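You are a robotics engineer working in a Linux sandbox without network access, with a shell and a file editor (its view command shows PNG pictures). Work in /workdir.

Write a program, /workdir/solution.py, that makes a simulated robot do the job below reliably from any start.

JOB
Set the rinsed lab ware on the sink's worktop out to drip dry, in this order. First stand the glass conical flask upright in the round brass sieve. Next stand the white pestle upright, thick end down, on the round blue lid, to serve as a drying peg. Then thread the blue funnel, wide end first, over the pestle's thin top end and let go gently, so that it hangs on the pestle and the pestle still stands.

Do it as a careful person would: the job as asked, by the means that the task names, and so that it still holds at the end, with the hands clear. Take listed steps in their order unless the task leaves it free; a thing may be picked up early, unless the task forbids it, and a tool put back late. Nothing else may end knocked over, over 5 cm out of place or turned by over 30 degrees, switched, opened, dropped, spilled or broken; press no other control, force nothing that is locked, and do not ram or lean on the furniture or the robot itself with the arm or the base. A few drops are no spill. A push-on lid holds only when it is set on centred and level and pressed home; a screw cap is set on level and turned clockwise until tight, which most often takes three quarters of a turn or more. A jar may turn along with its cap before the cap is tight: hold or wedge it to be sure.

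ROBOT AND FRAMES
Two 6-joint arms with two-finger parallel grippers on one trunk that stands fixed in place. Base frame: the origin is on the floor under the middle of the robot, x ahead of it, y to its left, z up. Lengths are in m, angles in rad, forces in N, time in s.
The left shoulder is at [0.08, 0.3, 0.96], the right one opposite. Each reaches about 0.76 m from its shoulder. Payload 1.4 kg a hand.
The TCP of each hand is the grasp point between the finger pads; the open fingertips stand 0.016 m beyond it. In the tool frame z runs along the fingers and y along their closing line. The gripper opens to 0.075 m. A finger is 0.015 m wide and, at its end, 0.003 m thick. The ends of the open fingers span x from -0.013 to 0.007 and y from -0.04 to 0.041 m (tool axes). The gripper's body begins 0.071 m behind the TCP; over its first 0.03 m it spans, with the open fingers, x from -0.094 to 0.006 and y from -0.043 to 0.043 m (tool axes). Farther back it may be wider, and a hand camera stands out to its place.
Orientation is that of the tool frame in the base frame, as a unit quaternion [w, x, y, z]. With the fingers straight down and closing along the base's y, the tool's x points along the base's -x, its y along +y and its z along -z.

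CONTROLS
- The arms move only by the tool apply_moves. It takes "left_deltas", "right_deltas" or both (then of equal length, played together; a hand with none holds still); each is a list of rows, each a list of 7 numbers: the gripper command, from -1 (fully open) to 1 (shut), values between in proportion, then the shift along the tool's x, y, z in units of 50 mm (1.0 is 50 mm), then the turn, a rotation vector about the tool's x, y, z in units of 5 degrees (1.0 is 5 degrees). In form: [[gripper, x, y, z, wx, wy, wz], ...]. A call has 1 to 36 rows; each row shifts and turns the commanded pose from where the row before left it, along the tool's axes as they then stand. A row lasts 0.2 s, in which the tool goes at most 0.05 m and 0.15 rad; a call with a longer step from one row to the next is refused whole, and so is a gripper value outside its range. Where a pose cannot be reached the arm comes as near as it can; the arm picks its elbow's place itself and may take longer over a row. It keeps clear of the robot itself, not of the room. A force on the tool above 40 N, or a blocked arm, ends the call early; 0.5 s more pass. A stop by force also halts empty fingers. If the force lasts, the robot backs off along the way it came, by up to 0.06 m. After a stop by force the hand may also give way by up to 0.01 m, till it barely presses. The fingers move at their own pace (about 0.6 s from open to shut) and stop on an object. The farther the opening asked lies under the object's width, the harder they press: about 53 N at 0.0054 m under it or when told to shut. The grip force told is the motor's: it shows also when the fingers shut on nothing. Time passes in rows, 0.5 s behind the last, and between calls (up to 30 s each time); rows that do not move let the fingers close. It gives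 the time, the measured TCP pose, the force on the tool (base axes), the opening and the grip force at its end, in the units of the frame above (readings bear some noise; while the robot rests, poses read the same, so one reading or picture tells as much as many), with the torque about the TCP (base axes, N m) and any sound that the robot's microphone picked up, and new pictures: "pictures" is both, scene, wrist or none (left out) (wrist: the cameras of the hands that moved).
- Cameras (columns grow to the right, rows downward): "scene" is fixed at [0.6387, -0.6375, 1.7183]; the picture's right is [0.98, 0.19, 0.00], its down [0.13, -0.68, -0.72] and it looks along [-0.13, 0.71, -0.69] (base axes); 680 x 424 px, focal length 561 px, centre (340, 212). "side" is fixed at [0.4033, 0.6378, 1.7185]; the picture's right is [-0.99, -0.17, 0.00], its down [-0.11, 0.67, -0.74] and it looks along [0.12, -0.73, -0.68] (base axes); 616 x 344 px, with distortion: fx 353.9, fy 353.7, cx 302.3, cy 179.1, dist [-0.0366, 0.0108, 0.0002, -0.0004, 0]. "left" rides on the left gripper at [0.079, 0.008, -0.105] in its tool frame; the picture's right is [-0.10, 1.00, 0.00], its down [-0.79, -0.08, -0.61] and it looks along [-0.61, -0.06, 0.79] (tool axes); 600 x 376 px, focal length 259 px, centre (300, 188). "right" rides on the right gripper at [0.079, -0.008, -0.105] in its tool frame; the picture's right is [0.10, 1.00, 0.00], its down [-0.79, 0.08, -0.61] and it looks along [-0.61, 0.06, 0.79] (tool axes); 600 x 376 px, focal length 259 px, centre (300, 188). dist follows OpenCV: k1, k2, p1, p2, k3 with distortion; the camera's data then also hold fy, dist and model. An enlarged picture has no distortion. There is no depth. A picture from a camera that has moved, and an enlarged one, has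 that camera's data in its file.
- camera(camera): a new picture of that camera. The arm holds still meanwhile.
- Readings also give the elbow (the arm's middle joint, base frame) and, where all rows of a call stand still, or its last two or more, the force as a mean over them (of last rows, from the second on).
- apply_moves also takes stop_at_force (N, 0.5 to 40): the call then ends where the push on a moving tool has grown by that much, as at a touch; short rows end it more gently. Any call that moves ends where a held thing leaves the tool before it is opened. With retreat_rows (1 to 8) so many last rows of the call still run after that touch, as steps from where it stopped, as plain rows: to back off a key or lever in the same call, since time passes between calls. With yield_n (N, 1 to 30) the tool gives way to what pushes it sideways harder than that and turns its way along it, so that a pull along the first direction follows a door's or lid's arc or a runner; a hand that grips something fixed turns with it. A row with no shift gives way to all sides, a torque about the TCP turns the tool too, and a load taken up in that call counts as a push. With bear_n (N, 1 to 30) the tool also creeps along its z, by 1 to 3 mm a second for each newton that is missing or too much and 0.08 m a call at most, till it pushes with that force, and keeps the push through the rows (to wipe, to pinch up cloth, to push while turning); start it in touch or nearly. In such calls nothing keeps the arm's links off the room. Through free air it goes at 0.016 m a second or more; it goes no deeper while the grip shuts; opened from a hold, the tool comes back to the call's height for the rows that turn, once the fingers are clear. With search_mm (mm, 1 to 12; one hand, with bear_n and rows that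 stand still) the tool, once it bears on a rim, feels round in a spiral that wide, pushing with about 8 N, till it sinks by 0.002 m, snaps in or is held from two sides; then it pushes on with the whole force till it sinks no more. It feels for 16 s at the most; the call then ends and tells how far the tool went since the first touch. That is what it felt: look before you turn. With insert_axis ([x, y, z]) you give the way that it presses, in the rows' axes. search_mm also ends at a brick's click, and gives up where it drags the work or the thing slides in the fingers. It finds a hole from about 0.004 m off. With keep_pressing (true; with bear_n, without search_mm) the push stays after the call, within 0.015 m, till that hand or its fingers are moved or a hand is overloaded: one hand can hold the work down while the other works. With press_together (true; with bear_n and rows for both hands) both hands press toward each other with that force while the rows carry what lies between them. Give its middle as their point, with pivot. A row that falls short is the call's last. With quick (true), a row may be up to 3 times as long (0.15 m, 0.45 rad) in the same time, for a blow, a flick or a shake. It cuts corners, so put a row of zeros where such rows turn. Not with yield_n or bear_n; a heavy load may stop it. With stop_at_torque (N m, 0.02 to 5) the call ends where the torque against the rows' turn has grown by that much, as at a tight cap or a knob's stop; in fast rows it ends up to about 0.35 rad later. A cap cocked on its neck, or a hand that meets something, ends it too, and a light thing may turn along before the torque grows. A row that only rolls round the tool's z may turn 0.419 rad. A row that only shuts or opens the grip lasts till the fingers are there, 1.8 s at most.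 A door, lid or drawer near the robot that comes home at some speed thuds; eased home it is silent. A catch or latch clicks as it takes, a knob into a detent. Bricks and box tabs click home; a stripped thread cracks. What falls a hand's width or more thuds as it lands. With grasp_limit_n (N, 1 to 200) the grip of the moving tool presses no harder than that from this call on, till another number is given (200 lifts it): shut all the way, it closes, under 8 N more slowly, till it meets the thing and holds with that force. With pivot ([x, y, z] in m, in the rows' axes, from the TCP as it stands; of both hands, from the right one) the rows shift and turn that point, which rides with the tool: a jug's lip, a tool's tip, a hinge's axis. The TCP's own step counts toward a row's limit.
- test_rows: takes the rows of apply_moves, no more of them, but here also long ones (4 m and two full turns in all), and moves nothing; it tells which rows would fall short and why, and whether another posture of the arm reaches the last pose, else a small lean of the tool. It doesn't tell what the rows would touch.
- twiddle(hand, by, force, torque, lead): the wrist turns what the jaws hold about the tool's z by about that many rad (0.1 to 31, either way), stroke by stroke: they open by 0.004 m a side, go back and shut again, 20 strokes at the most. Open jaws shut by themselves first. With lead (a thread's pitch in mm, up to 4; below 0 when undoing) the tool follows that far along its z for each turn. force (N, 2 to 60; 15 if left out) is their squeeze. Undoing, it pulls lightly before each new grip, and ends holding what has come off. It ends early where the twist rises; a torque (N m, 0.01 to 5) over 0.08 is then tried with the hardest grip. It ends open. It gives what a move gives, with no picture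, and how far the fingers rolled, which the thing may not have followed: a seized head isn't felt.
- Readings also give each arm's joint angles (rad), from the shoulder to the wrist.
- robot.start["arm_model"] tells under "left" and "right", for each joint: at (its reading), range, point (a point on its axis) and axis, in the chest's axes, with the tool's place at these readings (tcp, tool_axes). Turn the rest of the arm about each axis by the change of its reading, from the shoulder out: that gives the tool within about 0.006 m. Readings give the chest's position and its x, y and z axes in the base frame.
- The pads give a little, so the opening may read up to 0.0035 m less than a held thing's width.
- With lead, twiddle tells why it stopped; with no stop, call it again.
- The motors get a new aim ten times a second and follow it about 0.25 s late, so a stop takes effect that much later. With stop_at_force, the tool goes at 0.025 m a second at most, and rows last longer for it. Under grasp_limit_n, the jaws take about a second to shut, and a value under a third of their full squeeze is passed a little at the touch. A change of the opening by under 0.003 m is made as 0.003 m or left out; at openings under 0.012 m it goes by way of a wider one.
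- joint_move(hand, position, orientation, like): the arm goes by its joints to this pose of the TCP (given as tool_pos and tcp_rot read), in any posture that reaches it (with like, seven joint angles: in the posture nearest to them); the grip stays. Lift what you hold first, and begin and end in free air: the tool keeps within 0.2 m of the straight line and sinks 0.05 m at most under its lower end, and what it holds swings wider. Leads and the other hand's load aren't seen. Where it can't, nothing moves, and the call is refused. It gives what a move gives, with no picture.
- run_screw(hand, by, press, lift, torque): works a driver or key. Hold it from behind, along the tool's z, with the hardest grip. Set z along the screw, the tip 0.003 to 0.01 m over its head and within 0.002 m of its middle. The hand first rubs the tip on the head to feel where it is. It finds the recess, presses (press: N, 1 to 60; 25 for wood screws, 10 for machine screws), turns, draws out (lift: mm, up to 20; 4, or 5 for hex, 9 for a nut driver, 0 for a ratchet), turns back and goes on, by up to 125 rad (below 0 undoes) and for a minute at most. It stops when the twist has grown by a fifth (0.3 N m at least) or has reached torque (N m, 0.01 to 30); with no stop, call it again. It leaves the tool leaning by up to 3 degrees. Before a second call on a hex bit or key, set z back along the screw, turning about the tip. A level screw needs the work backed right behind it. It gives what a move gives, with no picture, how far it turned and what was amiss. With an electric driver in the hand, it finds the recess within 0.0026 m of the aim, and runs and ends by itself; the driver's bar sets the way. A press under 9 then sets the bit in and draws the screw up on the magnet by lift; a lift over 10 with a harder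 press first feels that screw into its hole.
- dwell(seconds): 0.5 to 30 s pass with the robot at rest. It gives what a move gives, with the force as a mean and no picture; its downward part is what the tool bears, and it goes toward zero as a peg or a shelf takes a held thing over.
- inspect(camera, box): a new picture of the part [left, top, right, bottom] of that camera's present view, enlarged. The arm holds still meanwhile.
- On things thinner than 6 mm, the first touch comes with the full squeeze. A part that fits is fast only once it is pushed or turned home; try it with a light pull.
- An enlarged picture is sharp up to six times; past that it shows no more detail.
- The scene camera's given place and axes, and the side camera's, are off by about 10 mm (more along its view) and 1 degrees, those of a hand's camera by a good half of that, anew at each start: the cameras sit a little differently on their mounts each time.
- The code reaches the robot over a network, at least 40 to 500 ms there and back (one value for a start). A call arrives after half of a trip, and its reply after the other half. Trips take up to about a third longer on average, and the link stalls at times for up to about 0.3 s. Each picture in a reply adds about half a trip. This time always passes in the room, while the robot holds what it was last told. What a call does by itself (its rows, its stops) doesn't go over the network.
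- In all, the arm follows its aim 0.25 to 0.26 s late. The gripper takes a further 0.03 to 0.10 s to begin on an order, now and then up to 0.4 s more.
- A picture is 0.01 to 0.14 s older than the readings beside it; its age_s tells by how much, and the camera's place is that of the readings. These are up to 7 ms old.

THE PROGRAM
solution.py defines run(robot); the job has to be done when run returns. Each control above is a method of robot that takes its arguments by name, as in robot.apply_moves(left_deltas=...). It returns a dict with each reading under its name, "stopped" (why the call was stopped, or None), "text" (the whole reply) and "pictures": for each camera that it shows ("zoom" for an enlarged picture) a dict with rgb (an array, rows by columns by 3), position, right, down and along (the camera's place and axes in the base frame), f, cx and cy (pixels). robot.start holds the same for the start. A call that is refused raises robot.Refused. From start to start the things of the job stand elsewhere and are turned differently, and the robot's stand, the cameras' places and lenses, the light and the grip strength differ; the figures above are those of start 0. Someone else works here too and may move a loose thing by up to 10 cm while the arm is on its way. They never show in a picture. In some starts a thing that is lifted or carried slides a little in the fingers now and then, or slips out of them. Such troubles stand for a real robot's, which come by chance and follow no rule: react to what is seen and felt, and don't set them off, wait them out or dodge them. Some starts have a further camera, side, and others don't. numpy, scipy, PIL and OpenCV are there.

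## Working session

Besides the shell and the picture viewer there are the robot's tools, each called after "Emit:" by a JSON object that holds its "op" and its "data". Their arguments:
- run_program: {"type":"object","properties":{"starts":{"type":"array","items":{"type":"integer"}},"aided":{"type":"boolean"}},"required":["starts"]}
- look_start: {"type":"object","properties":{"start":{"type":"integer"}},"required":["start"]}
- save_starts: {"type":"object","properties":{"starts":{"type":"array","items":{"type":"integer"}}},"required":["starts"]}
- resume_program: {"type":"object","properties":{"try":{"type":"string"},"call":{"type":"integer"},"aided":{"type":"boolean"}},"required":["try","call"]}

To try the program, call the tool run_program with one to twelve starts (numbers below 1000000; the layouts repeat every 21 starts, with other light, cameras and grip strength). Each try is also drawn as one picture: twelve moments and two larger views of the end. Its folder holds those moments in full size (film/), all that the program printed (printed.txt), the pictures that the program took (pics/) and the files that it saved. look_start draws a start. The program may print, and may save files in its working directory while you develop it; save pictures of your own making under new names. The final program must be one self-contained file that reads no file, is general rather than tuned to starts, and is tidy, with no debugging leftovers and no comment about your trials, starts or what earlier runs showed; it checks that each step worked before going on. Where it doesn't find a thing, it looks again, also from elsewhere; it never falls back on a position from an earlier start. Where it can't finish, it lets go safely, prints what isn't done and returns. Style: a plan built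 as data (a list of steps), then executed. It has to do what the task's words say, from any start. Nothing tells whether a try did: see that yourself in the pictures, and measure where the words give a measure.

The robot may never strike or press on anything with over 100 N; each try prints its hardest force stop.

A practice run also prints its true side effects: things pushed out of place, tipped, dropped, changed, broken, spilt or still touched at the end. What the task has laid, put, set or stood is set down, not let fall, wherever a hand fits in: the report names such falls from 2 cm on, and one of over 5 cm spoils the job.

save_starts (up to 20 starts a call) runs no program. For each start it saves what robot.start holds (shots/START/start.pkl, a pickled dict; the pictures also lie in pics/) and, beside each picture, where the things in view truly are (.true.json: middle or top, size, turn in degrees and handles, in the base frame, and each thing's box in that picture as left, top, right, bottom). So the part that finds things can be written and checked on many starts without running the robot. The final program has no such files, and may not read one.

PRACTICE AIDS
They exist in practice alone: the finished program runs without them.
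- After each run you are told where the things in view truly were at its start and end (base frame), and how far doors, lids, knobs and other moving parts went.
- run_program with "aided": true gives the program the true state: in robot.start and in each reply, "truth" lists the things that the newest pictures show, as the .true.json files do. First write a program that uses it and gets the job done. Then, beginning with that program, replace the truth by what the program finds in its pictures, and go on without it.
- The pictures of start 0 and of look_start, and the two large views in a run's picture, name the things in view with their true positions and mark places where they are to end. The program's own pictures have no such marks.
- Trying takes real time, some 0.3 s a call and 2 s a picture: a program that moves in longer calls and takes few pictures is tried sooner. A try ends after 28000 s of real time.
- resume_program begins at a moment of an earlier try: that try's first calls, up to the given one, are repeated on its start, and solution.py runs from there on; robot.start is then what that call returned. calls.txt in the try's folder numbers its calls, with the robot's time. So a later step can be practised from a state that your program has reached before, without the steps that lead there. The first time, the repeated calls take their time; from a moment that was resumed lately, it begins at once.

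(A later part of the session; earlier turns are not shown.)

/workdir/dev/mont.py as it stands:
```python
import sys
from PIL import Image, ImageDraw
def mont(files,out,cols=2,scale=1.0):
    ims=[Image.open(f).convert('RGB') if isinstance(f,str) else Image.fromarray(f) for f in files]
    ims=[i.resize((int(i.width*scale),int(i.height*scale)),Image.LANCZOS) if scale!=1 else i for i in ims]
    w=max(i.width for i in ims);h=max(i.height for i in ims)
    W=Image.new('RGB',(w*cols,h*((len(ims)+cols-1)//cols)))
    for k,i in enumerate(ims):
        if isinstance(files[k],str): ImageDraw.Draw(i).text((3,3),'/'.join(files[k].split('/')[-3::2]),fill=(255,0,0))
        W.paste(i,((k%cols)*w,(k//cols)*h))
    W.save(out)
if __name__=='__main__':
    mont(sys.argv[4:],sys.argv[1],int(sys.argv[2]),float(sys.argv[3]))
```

Emit:
{"op": "run_program", "data": {"starts": [0,2,4,7,9,16], "aided": true}}

```text
start 0: the program ran to its end; ended at 11 s after 28 calls; force stops 0; side effects: none; picture: runs/006_start0/film.png
truly, at the start (base frame, m): conical flask middle [0.734, 0.037, 0.982], turned 56.0 degrees; test sieve middle [0.552, 0.2, 0.935], turned -180.0 degrees; porcelain pestle middle [0.714, -0.201, 0.97], turned -6.0 degrees; quicklime tub lid middle [0.5, 0.006, 0.916], turned 175.0 degrees; funnel middle [0.666, -0.101, 0.972], turned -5.0 degrees
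truly, at the end (base frame, m): conical flask middle [0.734, 0.037, 0.982], turned 56.0 degrees; test sieve middle [0.552, 0.2, 0.935], turned -180.0 degrees; porcelain pestle middle [0.714, -0.201, 0.97], turned -6.0 degrees; quicklime tub lid middle [0.5, 0.006, 0.916], turned 175.0 degrees; funnel middle [0.666, -0.101, 0.972], turned -5.0 degrees
left t 1.4 pos [0.2996 0.3018 0.9961] err [-0.3976  0.7303 -3.9   ] ang [ 0.2269  0.5969 -0.2354] F [-3.1, -1.5, -3.5] gap 0.075 q [-0.005, -0.106, 0.0, 1.847, 1.236, 1.573, -0.005] None
left t 3.0 pos [0.3207 0.3016 1.1379] err [ 0.7026  0.4412 -2.1   ] ang [0.1025 0.0931 0.2468] F [-0.8, -1.6, -4.3] gap 0.075 q [-0.005, -0.171, 0.0, 1.354, 1.436, 1.573, 0.002] None
left t 4.5 pos [0.2863 0.1781 1.1388] err [-2.0958  2.339  -1.2   ] ang [0.0076 0.4933 0.3537] F [-1.6, 3.6, -3.4] gap 0.075 q [0.492, -0.178, 0.0, 1.354, 1.449, 1.567, 0.002] None
right t 6.4 pos [ 0.2983 -0.298   0.9974] err [-1.6943  0.3455 -2.6   ] ang [0.5175 0.9407 0.2257] F [-1.2, -1.1, -3.5] gap 0.075 q [0.003, -0.105, 0.0, 1.84, 1.248, 1.562, -0.005] None
right t 7.9 pos [ 0.3214 -0.2983  1.1379] err [ 1.4062 -0.0923 -2.1   ] ang [ 0.3241 -0.0167  0.1663] F [0.1, -0.8, -2.0] gap 0.075 q [0.002, -0.171, 0.0, 1.356, 1.433, 1.564, -0.003] None
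right t 9.3 pos [ 0.2912 -0.1841  1.1409] err [-1.0911 -0.894   0.9   ] ang [ 0.1421 -0.0946 -0.325 ] F [0.2, -1.9, 0.4] gap 0.075 q [0.464, -0.175, 0.0, 1.344, 1.447, 1.571, 0.003] None

start 2: the program ran to its end; ended at 12 s after 28 calls; force stops 0; side effects: none; picture: runs/006_start2/film.png
truly, at the start (base frame, m): conical flask middle [0.742, 0.029, 0.982], turned -90.0 degrees; test sieve middle [0.697, 0.371, 0.935], turned 61.0 degrees; porcelain pestle middle [0.474, 0.012, 0.97], turned -159.0 degrees; quicklime tub lid middle [0.544, 0.219, 0.916], turned 135.0 degrees; funnel middle [0.4, 0.132, 0.972], turned 144.0 degrees; lime remover bottle middle [0.686, -0.177, 1.045], turned 135.0 degrees; lime remover bottle trigger middle [0.712, -0.203, 1.135], turned to -0.0 degrees (shut 0.0, open 20.0); cupboard door middle [0.493, 0.3, 0.515], turned to 0.0 degrees (shut 0.0, open 94.0)
truly, at the end (base frame, m): conical flask middle [0.742, 0.029, 0.982], turned -90.0 degrees; test sieve middle [0.697, 0.371, 0.935], turned 61.0 degrees; porcelain pestle middle [0.474, 0.012, 0.97], turned -159.0 degrees; quicklime tub lid middle [0.544, 0.219, 0.916], turned 135.0 degrees; funnel middle [0.4, 0.132, 0.972], turned 144.0 degrees; lime remover bottle middle [0.686, -0.177, 1.045], turned 135.0 degrees
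truly, parts that move: lime remover bottle trigger turns from 0 (shut) to 20 (open) degrees: -0 at the start, -0 to -0 on the way, -0 at the end; cupboard door turns from 0 (shut) to 94 (open) degrees: 0 at the start, 0 to 0 on the way, 0 at the end
left t 1.4 pos [0.3004 0.301  0.9958] err [ 0.402   0.0192 -4.2   ] ang [-0.001   0.4822 -0.2341] F [-2.4, -0.5, -3.2] gap 0.0749 q [-0.003, -0.103, 0.0, 1.845, 1.234, 1.571, -0.003] None
left t 2.9 pos [0.3216 0.3024 1.1382] err [ 1.6022  1.3375 -1.8   ] ang [ 0.1621 -0.0175  0.0465] F [-0.5, -0.3, -4.4] gap 0.0749 q [-0.009, -0.169, 0.0, 1.354, 1.435, 1.573, -0.003] None
left t 4.1 pos [0.3098 0.2283 1.1391] err [-0.0296  0.308  -0.9   ] ang [-0.0294  0.022  -0.2413] F [-1.0, 1.6, -2.0] gap 0.0749 q [0.278, -0.173, 0.0, 1.351, 1.44, 1.566, -0.005] None
right t 6.4 pos [ 0.3034 -0.2999  1.0013] err [ 3.4005 -0.396   1.3   ] ang [ 0.2085 -0.0981  0.1299] F [2.3, -1.3, 1.6] gap 0.0749 q [-0.002, -0.101, 0.0, 1.822, 1.244, 1.567, -0.003] None
right t 8.0 pos [ 0.3205 -0.299   1.1395] err [ 0.5006  0.4627 -0.5   ] ang [-0.0299  0.2036 -0.0077] F [-2.8, -1.7, -5.6] gap 0.0749 q [0.003, -0.166, 0.0, 1.342, 1.445, 1.573, 0.002] None
right t 10.0 pos [ 0.2541 -0.1296  1.1381] err [-0.5999 -1.9136 -1.9   ] ang [-0.1116  0.2847 -0.7862] F [-1.0, -1.1, -0.8] gap 0.0749 q [0.721, -0.176, 0.0, 1.356, 1.443, 1.574, 0.01] None

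start 4: the program ran to its end; ended at 25 s after 28 calls; force stops 0; side effects: none; picture: runs/006_start4/film.png
truly, at the start (base frame, m): conical flask middle [0.752, -0.21, 0.982], turned 36.0 degrees; test sieve middle [0.734, 0.115, 0.935], turned 135.0 degrees; porcelain pestle middle [0.673, -0.175, 0.97], turned -132.0 degrees; quicklime tub lid middle [0.607, -0.013, 0.916], turned 135.0 degrees; funnel middle [0.526, -0.2, 0.972], turned -163.0 degrees; lime remover bottle middle [0.748, -0.409, 1.045], turned 135.0 degrees
truly, at the end (base frame, m): conical flask middle [0.752, -0.21, 0.982], turned 36.0 degrees; test sieve middle [0.734, 0.115, 0.935], turned 135.0 degrees; porcelain pestle middle [0.673, -0.175, 0.97], turned -132.0 degrees; quicklime tub lid middle [0.607, -0.013, 0.916], turned 135.0 degrees; funnel middle [0.526, -0.2, 0.972], turned -163.0 degrees
left t 1.9 pos [0.3022 0.2985 1.0012] err [ 2.203  -0.2901  1.2   ] ang [-0.3136 -0.4399 -0.0835] F [3.7, -0.4, 1.9] gap 0.075 q [0.003, -0.112, 0.0, 1.831, 1.241, 1.564, -0.003] None
left t 3.8 pos [0.3193 0.2988 1.1398] err [-0.6967  0.1108 -0.2   ] ang [-0.0224 -0.2689 -0.073 ] F [-2.4, -0.2, -4.4] gap 0.075 q [0.003, -0.176, 0.0, 1.353, 1.44, 1.569, -0.002] None
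left t 5.7 pos [0.2722 0.1564 1.1368] err [-4.5223  0.0365 -3.2   ] ang [ 0.2722  0.5099 -0.1278] F [0.6, 0.2, 0.2] gap 0.075 q [0.595, -0.182, 0.0, 1.365, 1.443, 1.573, 0.007] None
right t 10.9 pos [ 0.302  -0.3014  0.9982] err [ 2.0066  0.3746 -1.8   ] ang [-0.1037  0.1304  0.2995] F [4.9, 0.4, 2.6] gap 0.075 q [-0.003, -0.103, 0.0, 1.836, 1.237, 1.573, -0.002] None
right t 12.8 pos [ 0.3194 -0.3021  1.1409] err [-0.5929 -0.1775  0.9   ] ang [-0.1621 -0.0172  0.143 ] F [-0.6, 0.7, -0.4] gap 0.075 q [-0.007, -0.171, 0.0, 1.34, 1.447, 1.573, -0.003] None
right t 14.3 pos [ 0.3045 -0.2159  1.1388] err [-1.6679  0.4259 -1.2   ] ang [-0.0548  0.2852 -0.0718] F [2.1, -0.9, 3.0] gap 0.075 q [0.332, -0.173, 0.0, 1.351, 1.445, 1.573, 0.005] None

start 7: the program ran to its end; ended at 19 s after 28 calls; force stops 0; side effects: none; picture: runs/006_start7/film.png
truly, at the start (base frame, m): conical flask middle [0.618, 0.399, 0.982], turned 11.0 degrees; test sieve middle [0.449, 0.567, 0.935], turned -75.0 degrees; porcelain pestle middle [0.602, 0.224, 0.97], turned -93.0 degrees; quicklime tub lid middle [0.377, 0.323, 0.916], turned 160.0 degrees; funnel middle [0.395, 0.154, 0.972], turned 12.0 degrees
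truly, at the end (base frame, m): conical flask middle [0.618, 0.399, 0.982], turned 11.0 degrees; test sieve middle [0.449, 0.567, 0.935], turned -75.0 degrees; porcelain pestle middle [0.602, 0.224, 0.97], turned -93.0 degrees; quicklime tub lid middle [0.377, 0.323, 0.916], turned 160.0 degrees; funnel middle [0.395, 0.154, 0.972], turned 12.0 degrees
left t 2.0 pos [0.2378 0.4626 1.0347] err [ 1.5738 -0.3243  0.2   ] ang [-0.1613 -0.0292 -0.5093] F [3.0, 3.2, 3.9] gap 0.075 q [-0.742, -0.087, 0.0, 1.676, 1.382, 1.569, -0.003] None
left t 3.7 pos [0.2524 0.4773 1.1365] err [ 1.4882  0.7987 -3.5   ] ang [-0.2867  0.4135 -0.1668] F [2.9, 0.6, 2.3] gap 0.075 q [-0.744, -0.164, 0.0, 1.354, 1.438, 1.573, -0.002] None
left t 5.6 pos [0.3167 0.3204 1.1385] err [-2.5127  0.1812 -1.5   ] ang [-0.0663  0.4227  0.155 ] F [-3.7, 0.9, -5.9] gap 0.075 q [-0.08, -0.176, 0.0, 1.353, 1.449, 1.569, 0.002] None
right t 9.2 pos [ 0.3017 -0.3013  0.9983] err [ 1.701  -0.5902 -1.7   ] ang [ 0.1445  0.244  -0.1631] F [4.4, -0.1, 3.3] gap 0.075 q [-0.005, -0.105, 0.0, 1.836, 1.237, 1.569, -0.002] None
right t 11.0 pos [ 0.3206 -0.3013  1.1385] err [ 0.6011 -0.531  -1.5   ] ang [ 0.0593 -0.0179 -0.0519] F [0.4, -0.1, -1.5] gap 0.075 q [-0.007, -0.173, 0.0, 1.354, 1.436, 1.567, -0.002] None
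right t 13.5 pos [ 0.2045 -0.087   1.1384] err [-1.1159 -2.3973 -1.6   ] ang [-0.309  -0.0266 -0.4754] F [0.4, -1.4, 0.0] gap 0.075 q [0.979, -0.178, 0.0, 1.356, 1.445, 1.58, 0.009] None

start 9: the program ran to its end; ended at 13 s after 28 calls; force stops 0; side effects: none; picture: runs/006_start9/film.png
truly, at the start (base frame, m): conical flask middle [0.789, -0.137, 0.982], turned -117.0 degrees; test sieve middle [0.757, 0.141, 0.935], turned -53.0 degrees; porcelain pestle middle [0.646, -0.233, 0.97], turned -64.0 degrees; quicklime tub lid middle [0.606, -0.002, 0.916], turned 135.0 degrees; funnel middle [0.464, -0.084, 0.972], turned -59.0 degrees; lime remover bottle middle [0.748, -0.398, 1.045], turned 135.0 degrees
truly, at the end (base frame, m): conical flask middle [0.789, -0.137, 0.982], turned -117.0 degrees; test sieve middle [0.757, 0.141, 0.935], turned -53.0 degrees; porcelain pestle middle [0.646, -0.233, 0.97], turned -64.0 degrees; quicklime tub lid middle [0.606, -0.002, 0.916], turned 135.0 degrees; funnel middle [0.464, -0.084, 0.972], turned -59.0 degrees
left t 1.8 pos [0.3019 0.3009 1.0004] err [1.9002 1.1837 0.4   ] ang [ 0.1443  0.2442 -0.2649] F [5.0, -1.8, 2.1] gap 0.0751 q [-0.002, -0.101, 0.0, 1.826, 1.246, 1.571, -0.007] None
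left t 3.4 pos [0.3206 0.3011 1.1387] err [ 0.6002  1.4073 -1.3   ] ang [-0.0592  0.2037  0.2892] F [-3.8, -1.0, -6.3] gap 0.0751 q [-0.003, -0.168, 0.0, 1.347, 1.442, 1.571, 0.0] None
left t 5.0 pos [0.2818 0.1657 1.1389] err [ 0.1097  1.5433 -1.1   ] ang [-0.0681  0.3021  0.2338] F [0.7, -2.3, 1.9] gap 0.0751 q [0.541, -0.173, 0.0, 1.351, 1.443, 1.566, -0.003] None
right t 7.4 pos [ 0.3013 -0.3008  1.0001] err [ 1.3 -0.8  0.1] ang [-0.1442  0.13    0.3326] F [5.2, 0.4, 2.9] gap 0.0751 q [0.0, -0.106, 0.0, 1.831, 1.244, 1.574, -0.005] None
right t 9.0 pos [ 0.321  -0.2997  1.139 ] err [ 1.   0.3 -1. ] ang [-0.0296 -0.1285  0.1106] F [-2.6, -0.6, -5.8] gap 0.0751 q [0.0, -0.171, 0.0, 1.351, 1.436, 1.569, -0.002] None
right t 10.4 pos [ 0.3007 -0.2046  1.1386] err [-0.6983 -1.1756 -1.4   ] ang [0.2637 0.0526 0.3508] F [-1.8, -1.6, -3.6] gap 0.0751 q [0.372, -0.178, 0.0, 1.358, 1.438, 1.56, -0.01] None

start 16: the program ran to its end; ended at 15 s after 28 calls; force stops 0; side effects: none; picture: runs/006_start16/film.png
truly, at the start (base frame, m): conical flask middle [0.694, 0.032, 0.982], turned -10.0 degrees; test sieve middle [0.519, 0.1, 0.935], turned -180.0 degrees; porcelain pestle middle [0.653, -0.19, 0.97], turned 78.0 degrees; quicklime tub lid middle [0.519, -0.08, 0.916], turned -180.0 degrees; funnel middle [0.503, -0.277, 0.972], turned 20.0 degrees
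truly, at the end (base frame, m): conical flask middle [0.694, 0.032, 0.982], turned -10.0 degrees; test sieve middle [0.519, 0.1, 0.935], turned -180.0 degrees; porcelain pestle middle [0.653, -0.19, 0.97], turned 78.0 degrees; quicklime tub lid middle [0.519, -0.08, 0.916], turned -180.0 degrees; funnel middle [0.503, -0.277, 0.972], turned 20.0 degrees
left t 1.4 pos [0.3002 0.3026 0.9973] err [ 0.205  1.046 -2.7  ] ang [ 0.0915  0.825  -0.1327] F [-1.2, 0.2, -3.4] gap 0.075 q [-0.009, -0.099, 0.0, 1.836, 1.244, 1.573, -0.005] None
left t 3.1 pos [0.3215 0.3029 1.137 ] err [ 1.5055  1.2165 -3.    ] ang [0.2122 0.3445 0.1606] F [-2.2, -0.9, -6.1] gap 0.075 q [-0.009, -0.169, 0.0, 1.356, 1.435, 1.573, -0.003] None
left t 5.0 pos [0.2684 0.1483 1.1384] err [-0.6035  2.9529 -1.6   ] ang [0.0825 0.4677 0.2856] F [-1.2, 0.6, -1.9] gap 0.075 q [0.627, -0.176, 0.0, 1.354, 1.445, 1.566, -0.003] None
right t 7.8 pos [ 0.2994 -0.2967  0.9962] err [-0.5902  1.1264 -3.8   ] ang [ 0.3087  0.8261 -0.1466] F [0.2, -0.2, -2.9] gap 0.075 q [0.009, -0.103, 0.0, 1.843, 1.241, 1.566, 0.002] None
right t 9.5 pos [ 0.3213 -0.2971  1.137 ] err [ 1.3107  0.5452 -3.    ] ang [0.2118 0.3447 0.0126] F [-3.1, -0.5, -6.3] gap 0.075 q [0.009, -0.169, 0.0, 1.358, 1.435, 1.569, 0.002] None
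right t 11.0 pos [ 0.299  -0.2     1.1386] err [-0.7801 -0.5261 -1.4   ] ang [0.3766 0.2731 0.1818] F [1.8, -2.7, 1.2] gap 0.075 q [0.389, -0.176, 0.0, 1.356, 1.44, 1.559, -0.005] None
```

```bash
cd /workdir; python3 - <<'E'
import pickle,sys
sys.path.insert(0,'dev')
from mont import mont
ims=[]
for s in (0,4,7):
    L=dict(pickle.load(open(f'runs/006_start{s}/log.pkl','rb')))
    ims+=[L['left']['pictures']['left']['rgb'],L['right']['pictures']['right']['rgb']]
L=dict(pickle.load(open(f'runs/006_start16/log.pkl','rb')))
ims+=[L['right:'+n]['pictures']['zoom']['rgb'] for n in ('conical flask','porcelain pestle')]
mont(ims,'/tmp/a.png',2,1)
E
```

```text
(no output)
```

View /tmp/a.png

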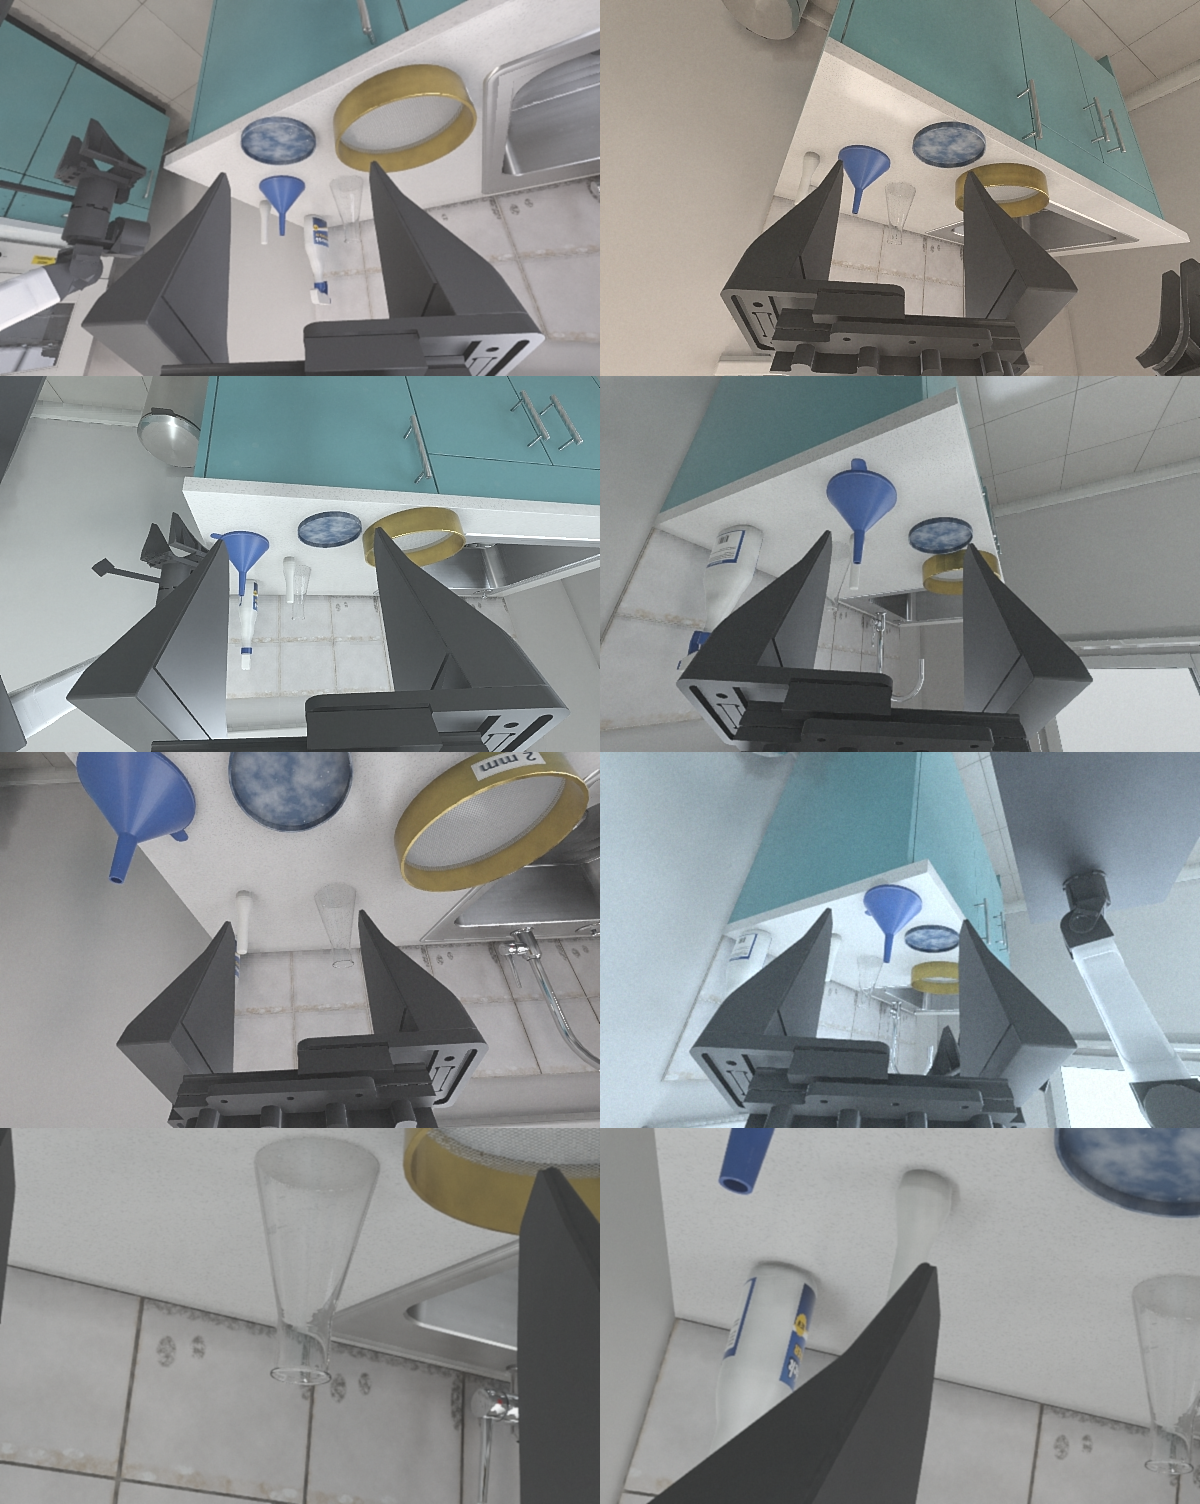

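```bash
cd /workdir; python3 - <<'E'
import pickle,numpy as np
for s in range(40):
    d=pickle.load(open(f'shots/{s}/start.pkl','rb'))['pictures']
    print(s,[(k,v['rgb'].shape[:2],round(v['f']),'D' if 'dist' in v else '',v.get('model','')) for k,v in d.items() if k!='scene'],np.round(d['side']['position'],2)) if s<12 else None
L=dict(pickle.load(open(f'runs/006_start0/log.pkl','rb')))
z=L['side:funnel']['pictures']['zoom']; print({k:(v if k!='rgb' else v.shape) for k,v in z.items()})
import sys; sys.path.insert(0,'dev')
from mont import mont
ims=[]
for s,c in ((16,'scene'),(4,'scene'),(9,'side')):
    L=dict(pickle.load(open(f'runs/006_start{s}/log.pkl','rb')))
    ims+=[L[c+':'+n]['pictures']['zoom']['rgb'][:,130:-130] for n in ('conical flask','porcelain pestle','funnel')]
mont(ims,'/tmp/a.png',3,1)
E
```

```text
0 [('right', (376, 600), 259, '', ''), ('left', (376, 600), 259, '', ''), ('side', (344, 616), 354, 'D', 'radial')] [0.4  0.64 1.72]
1 [('right', (376, 600), 259, '', ''), ('left', (376, 600), 259, '', ''), ('side', (344, 616), 453, 'D', 'radial')] [ 0.41 -0.54  1.82]
2 [('right', (376, 600), 259, '', ''), ('left', (376, 600), 259, '', ''), ('side', (344, 616), 460, 'D', 'radial')] [0.56 1.13 1.97]
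3 [('right', (376, 600), 259, '', ''), ('left', (376, 600), 259, '', ''), ('side', (344, 616), 460, 'D', 'radial')] [0.65 0.88 2.01]
4 [('right', (376, 600), 259, '', ''), ('left', (376, 600), 259, '', ''), ('side', (344, 616), 421, 'D', 'radial')] [ 0.13 -0.38  1.78]
5 [('right', (376, 600), 259, '', ''), ('left', (376, 600), 259, '', ''), ('side', (344, 616), 460, 'D', 'radial')] [ 0.83 -0.64  1.68]
6 [('right', (376, 600), 259, '', ''), ('left', (376, 600), 259, '', ''), ('side', (344, 616), 426, 'D', 'radial')] [ 0.08 -0.39  1.78]
7 [('right', (376, 600), 259, '', ''), ('left', (376, 600), 259, '', ''), ('side', (344, 616), 460, 'D', 'radial')] [-0.16  0.34  1.92]
8 [('right', (376, 600), 259, '', ''), ('left', (376, 600), 259, '', ''), ('side', (344, 616), 460, 'D', 'radial')] [-0.05 -0.66  1.96]
9 [('right', (376, 600), 259, '', ''), ('left', (376, 600), 259, '', ''), ('side', (344, 616), 444, 'D', 'radial')] [ 0.26 -0.43  1.8 ]
10 [('right', (376, 600), 259, '', ''), ('left', (376, 600), 259, '', ''), ('side', (344, 616), 460, 'D', 'radial')] [0.04 1.18 1.83]
11 [('right', (376, 600), 259, '', ''), ('left', (376, 600), 259, '', ''), ('side', (344, 616), 460, 'D', 'radial')] [ 0.05 -0.8   1.93]
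{'position': array([0.4033, 0.6378, 1.7185]), 'right': array([-0.9859, -0.1671,  0.    ]), 'down': array([-0.1131,  0.6676, -0.7359]), 'along': array([ 0.123 , -0.7255, -0.6771]), 'f': 1841.8, 'cx': 544.4, 'cy': 134.3, 'age_s': 0.049, 'rgb': (346, 616, 3)}
```

View /tmp/a.png

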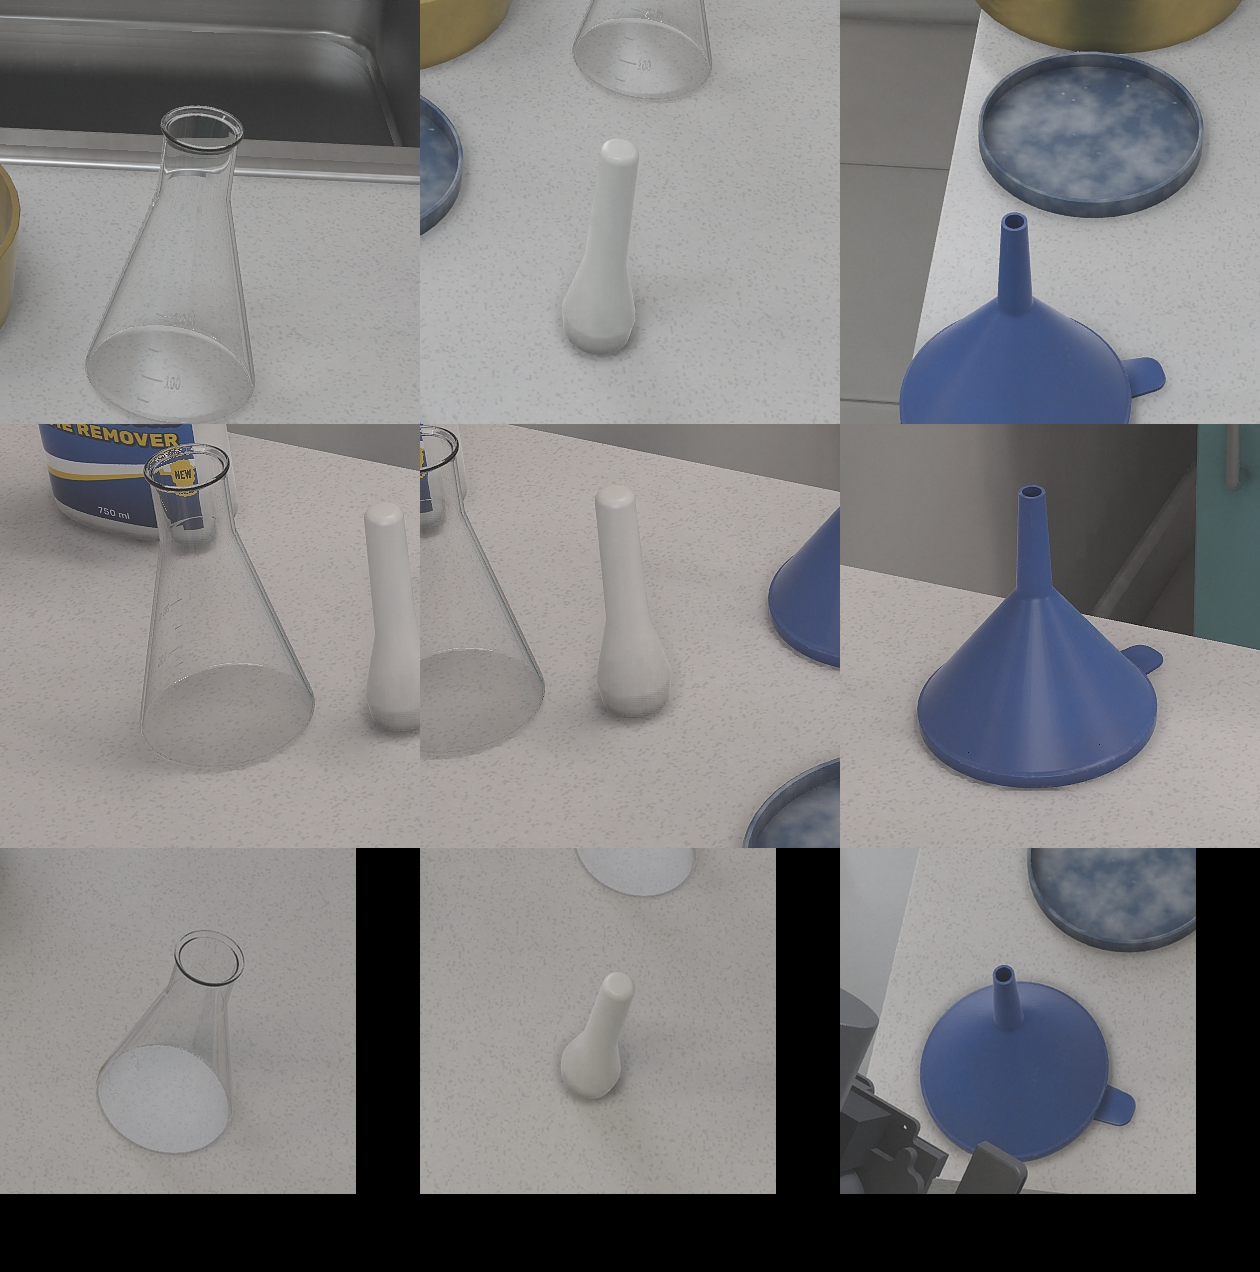

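```bash
cd /workdir/dev; cat > vis0.py <<'E'
import cv2, numpy as np
from scipy.ndimage import gaussian_filter1d
from scipy.spatial.transform import Rotation
TOP=0.91
def turn(w): return Rotation.from_rotvec(w).as_matrix()
def unit(v): return v/np.maximum(np.linalg.norm(v,axis=-1,keepdims=True),1e-12)
PROF={
'flask':[(0,0),(40,0),(42,3),(41.5,7),(17,108),(17,141),(19.5,142.5),(19.5,144),(18,145),(0,145)],
'pestle':[(0,0),(10,0),(16,5),(18,14),(17,25),(11,50),(10,75),(9.2,116),(6.5,120),(0,120)],
'funnel':[(0,0),(57.5,0),(57.5,6),(8.5,72),(6.2,125),(0,125)],
'sieve':[(0,0),(100,0),(100,50),(0,50)],
'lid':[(0,0),(67.5,0),(67.5,12),(0,12)]}
RINGS={'flask':(2,7)}
class Body:
    def __init__(s,p,R=None): s.p=np.array(p,float); s.R=np.eye(3) if R is None else np.array(R,float)
class Thing(Body):
    def __init__(s,name,p,R=None):
        super().__init__(p,R); s.name=name; s.profile=np.array(PROF[name],float)/1000
    def radius(s,h): return np.interp(h,s.profile[1:-1,1],s.profile[1:-1,0],left=-1,right=-1)
    def outline(s,eye,step=0.004):
        e=s.R.T@(eye-s.p); d=np.hypot(e[0],e[1]); a0=np.arctan2(e[1],e[0])
        pr=s.profile; seg=np.diff(pr,axis=0); n=unit(seg[:,::-1]*[1,-1])
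        c=(n[:,0]*pr[:-1,0]+n[:,1]*(pr[:-1,1]-e[2]))/np.maximum(n[:,0]*d,1e-9)
        phi=np.arccos(np.clip(c,-1,1)); P=[];T=[]
        for k in range(1,len(seg)):
            lo,hi=(0,np.pi) if k in RINGS.get(s.name,()) else sorted(phi[k-1:k+1])
            convex=seg[k-1,0]*seg[k,1]>seg[k-1,1]*seg[k,0]
            m=int(round((hi-lo)*pr[k,0]/step)) if convex else 0
            for sg in(-1,1):
                a=a0+sg*(lo+(np.arange(m)+.5)/max(m,1)*(hi-lo))
                P.append(np.c_[pr[k,0]*np.cos(a),pr[k,0]*np.sin(a),np.full(m,pr[k,1])]); T.append(np.c_[np.sin(a),-np.cos(a),0*a])
                if abs(c[k])<1:
                    j=int(round(np.hypot(*seg[k])/step)); q=pr[k]+seg[k]*((np.arange(j)+.5)/max(j,1))[:,None]; a=a0+sg*phi[k]
                    P.append(q@[[np.cos(a),np.sin(a),0],[0,0,1]]); T.append(np.tile(unit(seg[k])@[[np.cos(a),np.sin(a),0],[0,0,1]],(j,1)))
        P=np.vstack(P)@s.R.T+s.p; T=np.vstack(T)@s.R.T
        if s.name!='flask':
            ok=~s.covers(eye,P,-0.0007,True); P,T=P[ok],T[ok]
        return P,T
    def covers(s,eye,P,margin,behind=False):
        e=s.R.T@(eye-s.p); v=(P-eye)@s.R; L=np.linalg.norm(v,axis=1); v=v/L[:,None]
        H=s.profile[-1,1]; size=np.hypot(H/2,s.profile[:,0].max())+max(margin,0)
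        t=(v@([0,0,H/2]-e))[:,None]+np.linspace(-size,size,50)
        q=e+t[...,None]*v[:,None]
        h=q[...,2]; r=np.hypot(q[...,0],q[...,1])
        ins=(h>-margin)&(h<H+margin)&(r<s.radius(np.clip(h,0,H))+margin)
        return (ins if behind else ins&(t<L[:,None])).any(1)
class View:
    def __init__(s,pic,eye=None):
        s.eye=eye or Body(pic['position'],Rotation.from_matrix(np.c_[pic['right'],pic['down'],pic['along']]).as_matrix())
        s.f=pic['f']; s.c=np.array([pic['cx'],pic['cy']])-0.5; s.rgb=pic['rgb']; s.img=pic['rgb'].astype(np.float32)
    def project(s,P):
        q=(P-s.eye.p)@s.eye.R; return s.c+s.f*q[...,:2]/np.maximum(q[...,2:],1e-3)
    def inside(s,uv,m=4): return (uv>m).all(-1)&(uv<np.array(s.img.shape[1::-1])-1-m).all(-1)
    def edges(s,uv,n,reach):
        o=np.arange(-reach-3,reach+3.01,.5); t=np.arange(-3,4)*1.5
        g=(uv[:,None,None]+o[:,None,None]*n[:,None,None]+t[:,None]*(n[:,::-1]*[1,-1])[:,None,None]).astype(np.float32).reshape(len(uv),-1,2)
        pr=cv2.remap(s.img,g,None,cv2.INTER_LINEAR,borderMode=cv2.BORDER_REPLICATE).reshape(len(uv),len(o),len(t),3).mean(2)
        g=np.linalg.norm(gaussian_filter1d(pr,2,axis=1,order=1),axis=2)[:,5:-5]*2/1.732; o=o[5:-5]
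        a,b,c=g[:,:-2],g[:,1:-1],g[:,2:]
        val=np.where((b>=a)&(b>c),np.sqrt(b)*np.exp(-.5*(o[1:-1]/reach*1.5)**2),0)
        k=val.argmax(1); i=np.arange(len(uv)); a,b,c=a[i,k],b[i,k],c[i,k]
        return o[1:-1][k]+.25*(a-c)/np.minimum(a-2*b+c,-1e-6), np.where(val[i,k]>0,b,0)
def trace(v,th,others=()):
    P,T=th.outline(v.eye.p); uv=v.project(P); ok=v.inside(uv)
    for o in others:
        if o is not th: ok&=~o.covers(v.eye.p,P,0.002)
    P,T,uv=P[ok],T[ok],uv[ok]
    return P,uv,unit((v.project(P+1e-4*T)-uv)[:,::-1]*[1,-1])
def adjust(pairs,free,others=(),reaches=(12,8,5,3,2,2)):
    bodies=list(free); ix={b:6*i for i,b in enumerate(bodies)}; sig=np.concatenate([np.maximum(free[b],1e-7) for b in bodies]); x=np.zeros(len(sig))
    for reach in reaches:
        Js=[];ds=[];ws=[];info=[]
        for v,th in pairs:
            P,uv,n=trace(v,th,others)
            if len(P)<5: continue
            d,g=v.edges(uv,n,reach)
            q=(P-v.eye.p)@v.eye.R
            G=(np.c_[n,-(n*q[:,:2]).sum(1)/q[:,2]]*v.f/q[:,2:])@v.eye.R.T
            J=np.zeros((len(P),len(x)))
            for b,sg in((th,1),(v.eye,-1)):
                if b in ix: J[:,ix[b]:ix[b]+6]=sg*np.c_[G,np.cross(P-b.p,G)]
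            Js.append(J*sig);ds.append(d);ws.append(g*g/(g*g+1.0)); info.append((v,th,P,uv,n,d,g,G))
        J=np.vstack(Js);d=np.concatenate(ds);w0=np.concatenate(ws); st=np.zeros(len(x))
        for c in(1,.6,.4,.3):
            w=w0/(1+((d-J@st)/(c*reach))**2)**2/(0.5*reach)**2
            st=np.linalg.solve(J.T@(J*w[:,None])+np.eye(len(x)),J.T@(w*d)-x)
        x+=st
        for b in bodies:
            s=(st*sig)[ix[b]:ix[b]+6]; b.p=b.p+s[:3]; b.R=turn(s[3:])@b.R
    return info
def draw(v,things,others=()):
    im=v.rgb.copy()
    for th in things:
        P,uv,n=trace(v,th,others)
        for u in uv: cv2.circle(im,tuple(np.round(u*16).astype(int)),12,(255,0,0),-1,cv2.LINE_AA,4)
    return im
FULL={'flask':'conical flask','sieve':'test sieve','pestle':'porcelain pestle','lid':'quicklime tub lid','funnel':'funnel'}
def true_things(tr):
    out={}
    for k,n in FULL.items():
        for t in tr:
            if t['name']==n:
                p=np.array(t['centre']); p[2]=t['foot_top_z'][0]
                if k=='funnel': a=np.radians(t['yaw']); p[:2]-=0.010*np.array([np.cos(a),np.sin(a)])
                out[k]=Thing(k,p)
    return out
E
cat > cal1.py <<'E'
import pickle,sys
from vis0 import *
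from mont import mont
np.set_printoptions(precision=1,suppress=True,linewidth=200)
def shift_search(v,th,R=70):
    g=cv2.GaussianBlur(v.img,(0,0),2); gx=cv2.Sobel(g,cv2.CV_32F,1,0)/8; gy=cv2.Sobel(g,cv2.CV_32F,0,1)/8
    P,uv,n=trace(v,th); o=np.stack(np.meshgrid(np.arange(-R,R+1,2),np.arange(-R,R+1,2)),-1).reshape(-1,1,2)
    u=np.clip(np.round(uv+o).astype(int),0,np.array(v.img.shape[1::-1])-1)
    r=np.linalg.norm(gx[u[...,1],u[...,0]]*n[:,:1]+gy[u[...,1],u[...,0]]*n[:,1:],axis=-1)
    return o[(r/(r+3)).mean(1).argmax(),0]
data=[]
for s in (0,2,4,7,9,16):
    L=dict(pickle.load(open(f'../runs/006_start{s}/log.pkl','rb'))); T=true_things(L['start']['truth'])
    for cam in('scene','side','left','right'):
        eye=View(L[cam]['pictures'][cam]).eye; e0=Body(eye.p,eye.R)
        V={k:View(L[cam+':'+n]['pictures']['zoom'],eye) for k,n in FULL.items()}
        if cam in('left','right'):
            v=View(L[cam]['pictures'][cam],eye)
            class All:
                name='x'
                def outline(s,e): 
                    o=[T[k].outline(e) for k in('funnel','lid','sieve')]; return np.vstack([a for a,b in o]),np.vstack([b for a,b in o])
            sh=shift_search(v,All(),40); eye.R=eye.R@turn([sh[1]/v.f,-sh[0]/v.f,0])
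            adjust([(v,T[k]) for k in('funnel','lid','sieve')],{eye:[.02]*3+[.05]*3},T.values(),(12,8,8,5,5,3,2))
        else:
            sh=shift_search(V['funnel'],T['funnel'],100); f=V['funnel'].f; eye.R=eye.R@turn([sh[1]/f,-sh[0]/f,0])
            adjust([(V[k],T[k]) for k in('funnel','lid','sieve')],{eye:[.03]*3+[.02]*3},T.values(),(30,20,12,8,5,3))
        info=adjust([(V[k],T[k]) for k in T],{eye:[.03]*3+[.02]*3,**{t:[.0005,.0005,0,0,0,0] for t in T.values()}},T.values(),(8,5,3,2))
        print(s,cam,'dpos(cam axes)',(eye.p-e0.p)@e0.R*1000,'drot',np.degrees(Rotation.from_matrix(e0.R.T@eye.R).as_rotvec()),'med|d|',[round(float(np.median(abs(i[5]))),2) for i in info])
        data.append((s,cam,V,T))
        if s==4 and cam in('scene','left'):
            ims=(ims if cam=='left' else [])+[draw(V[k],[T[k]],T.values())[:,110:-110] for k in('flask','pestle','funnel')]
mont(ims,'/tmp/a.png',3,1); pickle.dump(data,open('/tmp/cal.pkl','wb'))
E
time python3 cal1.py
```

```text
0 scene dpos(cam axes) [-0.7  7.7  0.1] drot [-0.5  0.2 -0.2] med|d| [1.01, 0.36, 0.66, 0.19, 0.4]
0 side dpos(cam axes) [1.  0.7 8. ] drot [-0.6  0.2 -0.3] med|d| [0.34, 0.26, 0.66, 0.12, 0.43]
0 left dpos(cam axes) [ 2.2 -5.1  1.1] drot [ 2.   0.1 -1. ] med|d| [0.6, 0.12, 1.15, 0.12, 0.29]
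0 right dpos(cam axes) [ -2.4   1.1 -15.3] drot [ 2.6 -2.3 -2.4] med|d| [0.39, 0.12, 1.0, 0.11, 0.21]
2 scene dpos(cam axes) [ -8.4 -22.7 -12.5] drot [-1.   0.6  0.6] med|d| [0.87, 1.19, 0.64, 0.45, 0.5]
2 side dpos(cam axes) [ 3.2 -0.6 -3.7] drot [ 0.3  0.7 -0. ] med|d| [0.72, 0.18, 0.74, 0.26, 0.35]
2 left dpos(cam axes) [ 3.2 -1.4 -4.3] drot [-1.5 -3.6 -1.5] med|d| [0.53, 0.15, 0.68, 0.1, 0.3]
2 right dpos(cam axes) [ -2.5  -0.3 -22.3] drot [ 3.7 -4.1  2.5] med|d| [0.98, 0.5, 0.81, 0.14, 0.29]
4 scene dpos(cam axes) [ 0.9 -5.9 -0.5] drot [-1.2  0.1 -0.7] med|d| [0.48, 0.24, 0.65, 0.18, 0.31]
4 side dpos(cam axes) [-7.8 -2.2  3.3] drot [ 0.5  0.2 -0.3] med|d| [0.5, 0.12, 0.84, 0.32, 0.21]
4 left dpos(cam axes) [-6.8 -1.4  6.2] drot [-0.6  1.3 -1.5] med|d| [0.54, 0.16, 0.57, 0.1, 0.26]
4 right dpos(cam axes) [ 5.4 -0.  -4.1] drot [ 1.4 -1.9  3.3] med|d| [0.7, 0.27, 0.66, 0.28, 0.25]
7 scene dpos(cam axes) [-1.4  5.9  1.2] drot [ 0.  -0.2  0.5] med|d| [0.51, 0.25, 0.7, 0.06, 0.14]
7 side dpos(cam axes) [ 20.8  23.  -12.4] drot [ 1.4 -0.   0.4] med|d| [0.79, 0.41, 1.0, 0.58, 0.5]
7 left dpos(cam axes) [  4.3  -1.7 -14.6] drot [ 0.9 -0.4  0.2] med|d| [0.42, 0.15, 0.88, 0.1, 0.28]
7 right dpos(cam axes) [ -2.2  -1.1 -11.8] drot [ 2.8 -0.8 -1.7] med|d| [0.65, 0.41, 1.06, 0.33, 0.23]
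9 scene dpos(cam axes) [ 3.8 -3.3  2.6] drot [ 1.4 -0.3 -0.4] med|d| [0.54, 0.13, 1.02, 0.09, 0.34]
9 side dpos(cam axes) [-2.1  5.2  2.6] drot [ 0.5 -0.1 -0.2] med|d| [0.54, 0.18, 0.71, 0.22, 0.13]
9 left dpos(cam axes) [ 9.3 -0.6 -9.9] drot [ 1.8 -2.   1.2] med|d| [0.57, 0.18, 0.97, 0.11, 0.22]
9 right dpos(cam axes) [ 5.2  2.7 -9.4] drot [-2.2 -1.5 -1.2] med|d| [0.78, 0.38, 1.12, 0.32, 0.29]
16 scene dpos(cam axes) [  1.1  -3.9 -20.6] drot [ 0.8  0.4 -0.6] med|d| [0.53, 0.23, 0.76, 0.24, 0.43]
16 side dpos(cam axes) [ -0.6 -18.5 -11.8] drot [-1.2  0.6  0. ] med|d| [0.83, 0.67, 0.86, 0.29, 0.43]
16 left dpos(cam axes) [ 3.1 -7.9  0. ] drot [ 2.3  0.6 -1.3] med|d| [0.75, 0.12, 0.82, 0.13, 0.45]
16 right dpos(cam axes) [ 2.8 -0.6 -1.4] drot [-3.3 -0.7 -2.6] med|d| [0.48, 0.16, 1.03, 0.22, 0.37]
real	0m6.502s
user	0m5.207s
sys	0m1.427s
```

View /tmp/a.png

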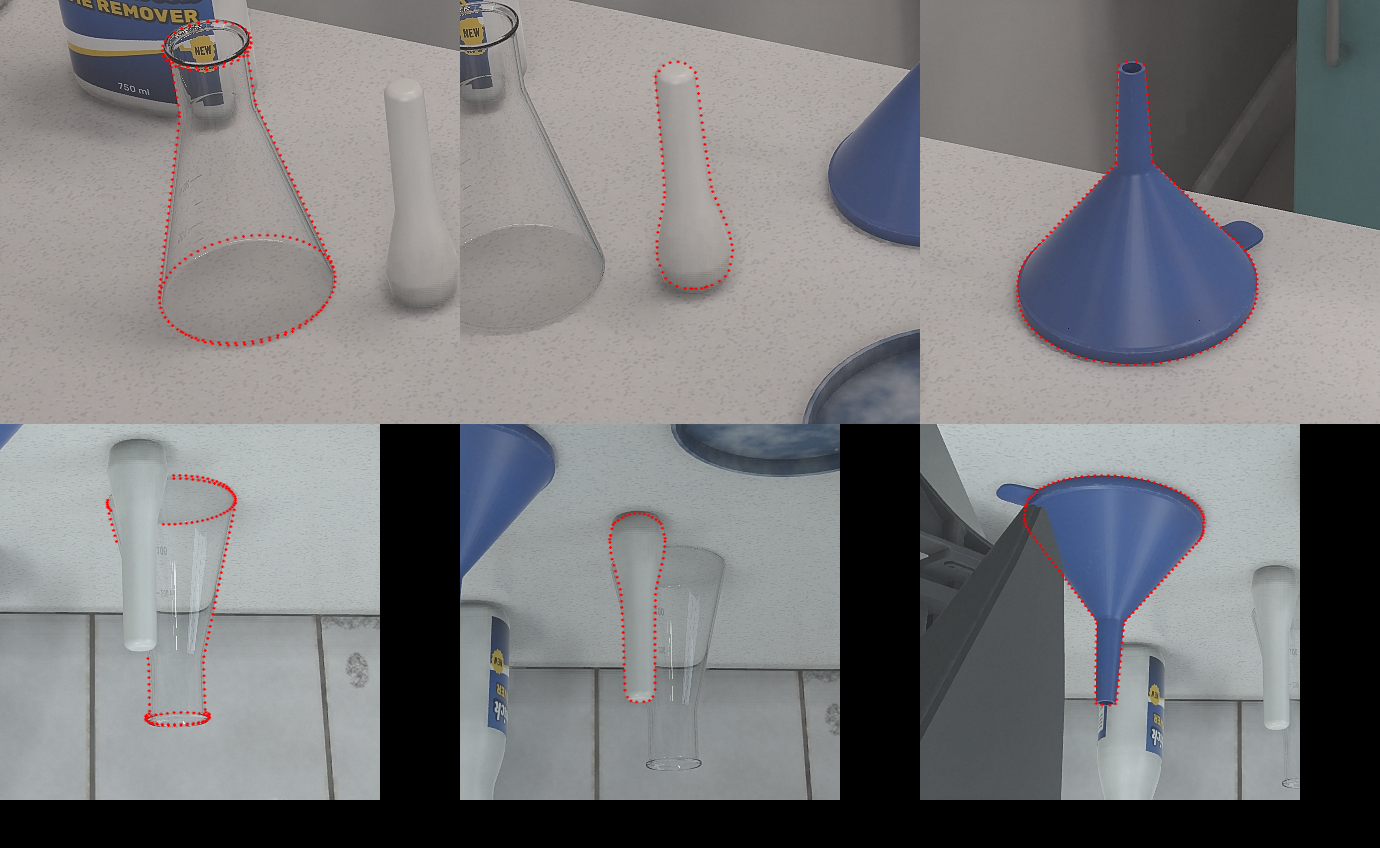

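```bash
cd /workdir/dev; cat > cal2.py <<'E'
import pickle,sys
from vis0 import *
import vis0
from PIL import Image
data=pickle.load(open('/tmp/cal.pkl','rb'))
pts={k:[] for k in FULL}
for s,cam,V,T in data:
    for t in T.values(): t.profile=np.array(PROF[t.name],float)/1000
    eye=V['lid'].eye
    adjust([(V[k],T[k]) for k in T],{eye:[.01]*3+[.01]*3,**{t:[.0003,.0003,0,0,0,0] for t in T.values()}},T.values(),(4,3,2))
    for k,th in T.items():
        v=V[k]; P,T3=th.outline(v.eye.p,0.001); uv=v.project(P); ok=v.inside(uv)
        for o in T.values():
            if o is not th: ok&=~o.covers(v.eye.p,P,.002)
        P,T3,uv=P[ok],T3[ok],uv[ok]
        if len(P)==0: continue
        n=unit((v.project(P+1e-4*T3)-uv)[:,::-1]*[1,-1]); d,g=v.edges(uv,n,4)
        q=(P-v.eye.p)@v.eye.R; G=(np.c_[n,-(n*q[:,:2]).sum(1)/q[:,2]]*v.f/q[:,2:])@v.eye.R.T
        X=P+G*(d/(G*G).sum(1))[:,None]-th.p; ok=g>0.8
        pts[k].append(np.c_[np.hypot(X[:,0],X[:,1]),X[:,2]][ok]*1000)
S=8; im=np.full((150*S,(50+25+65+20)*S,3),255,np.uint8); x0=0
for k,w,off in(('flask',50,0),('pestle',25,0),('funnel',65,0),('sieve',10,95),('lid',10,62)):
    X=np.vstack(pts[k]); H=np.zeros((150*S,w*S)); u=((X[:,0]-off)*S).astype(int); vv=((147.5-X[:,1])*S).astype(int); ok=(u>=0)&(u<w*S)&(vv>=0)&(vv<150*S)
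    np.add.at(H,(vv[ok],u[ok]),1); H=cv2.GaussianBlur(H,(0,0),1); sub=np.repeat((255*np.exp(-H*2))[...,None],3,2).astype(np.uint8).copy()
    for h in range(0,150,10): sub[int((147.5-h)*S),:,1:]//=2; cv2.putText(sub,str(h),(2,int((147.5-h)*S)-2),0,.35,(0,0,255))
    for r in range(0,w,5): sub[:,r*S,0]//=2
    pr=np.array(PROF[k]); cv2.polylines(sub,[np.round(np.c_[(pr[:,0]-off)*S,(147.5-pr[:,1])*S]).astype(np.int32)],False,(0,200,0),1)
    im[:,x0:x0+w*S]=sub; x0+=w*S
Image.fromarray(im).save('/tmp/a.png')
E
python3 cal2.py
```

```text
(no output)
```

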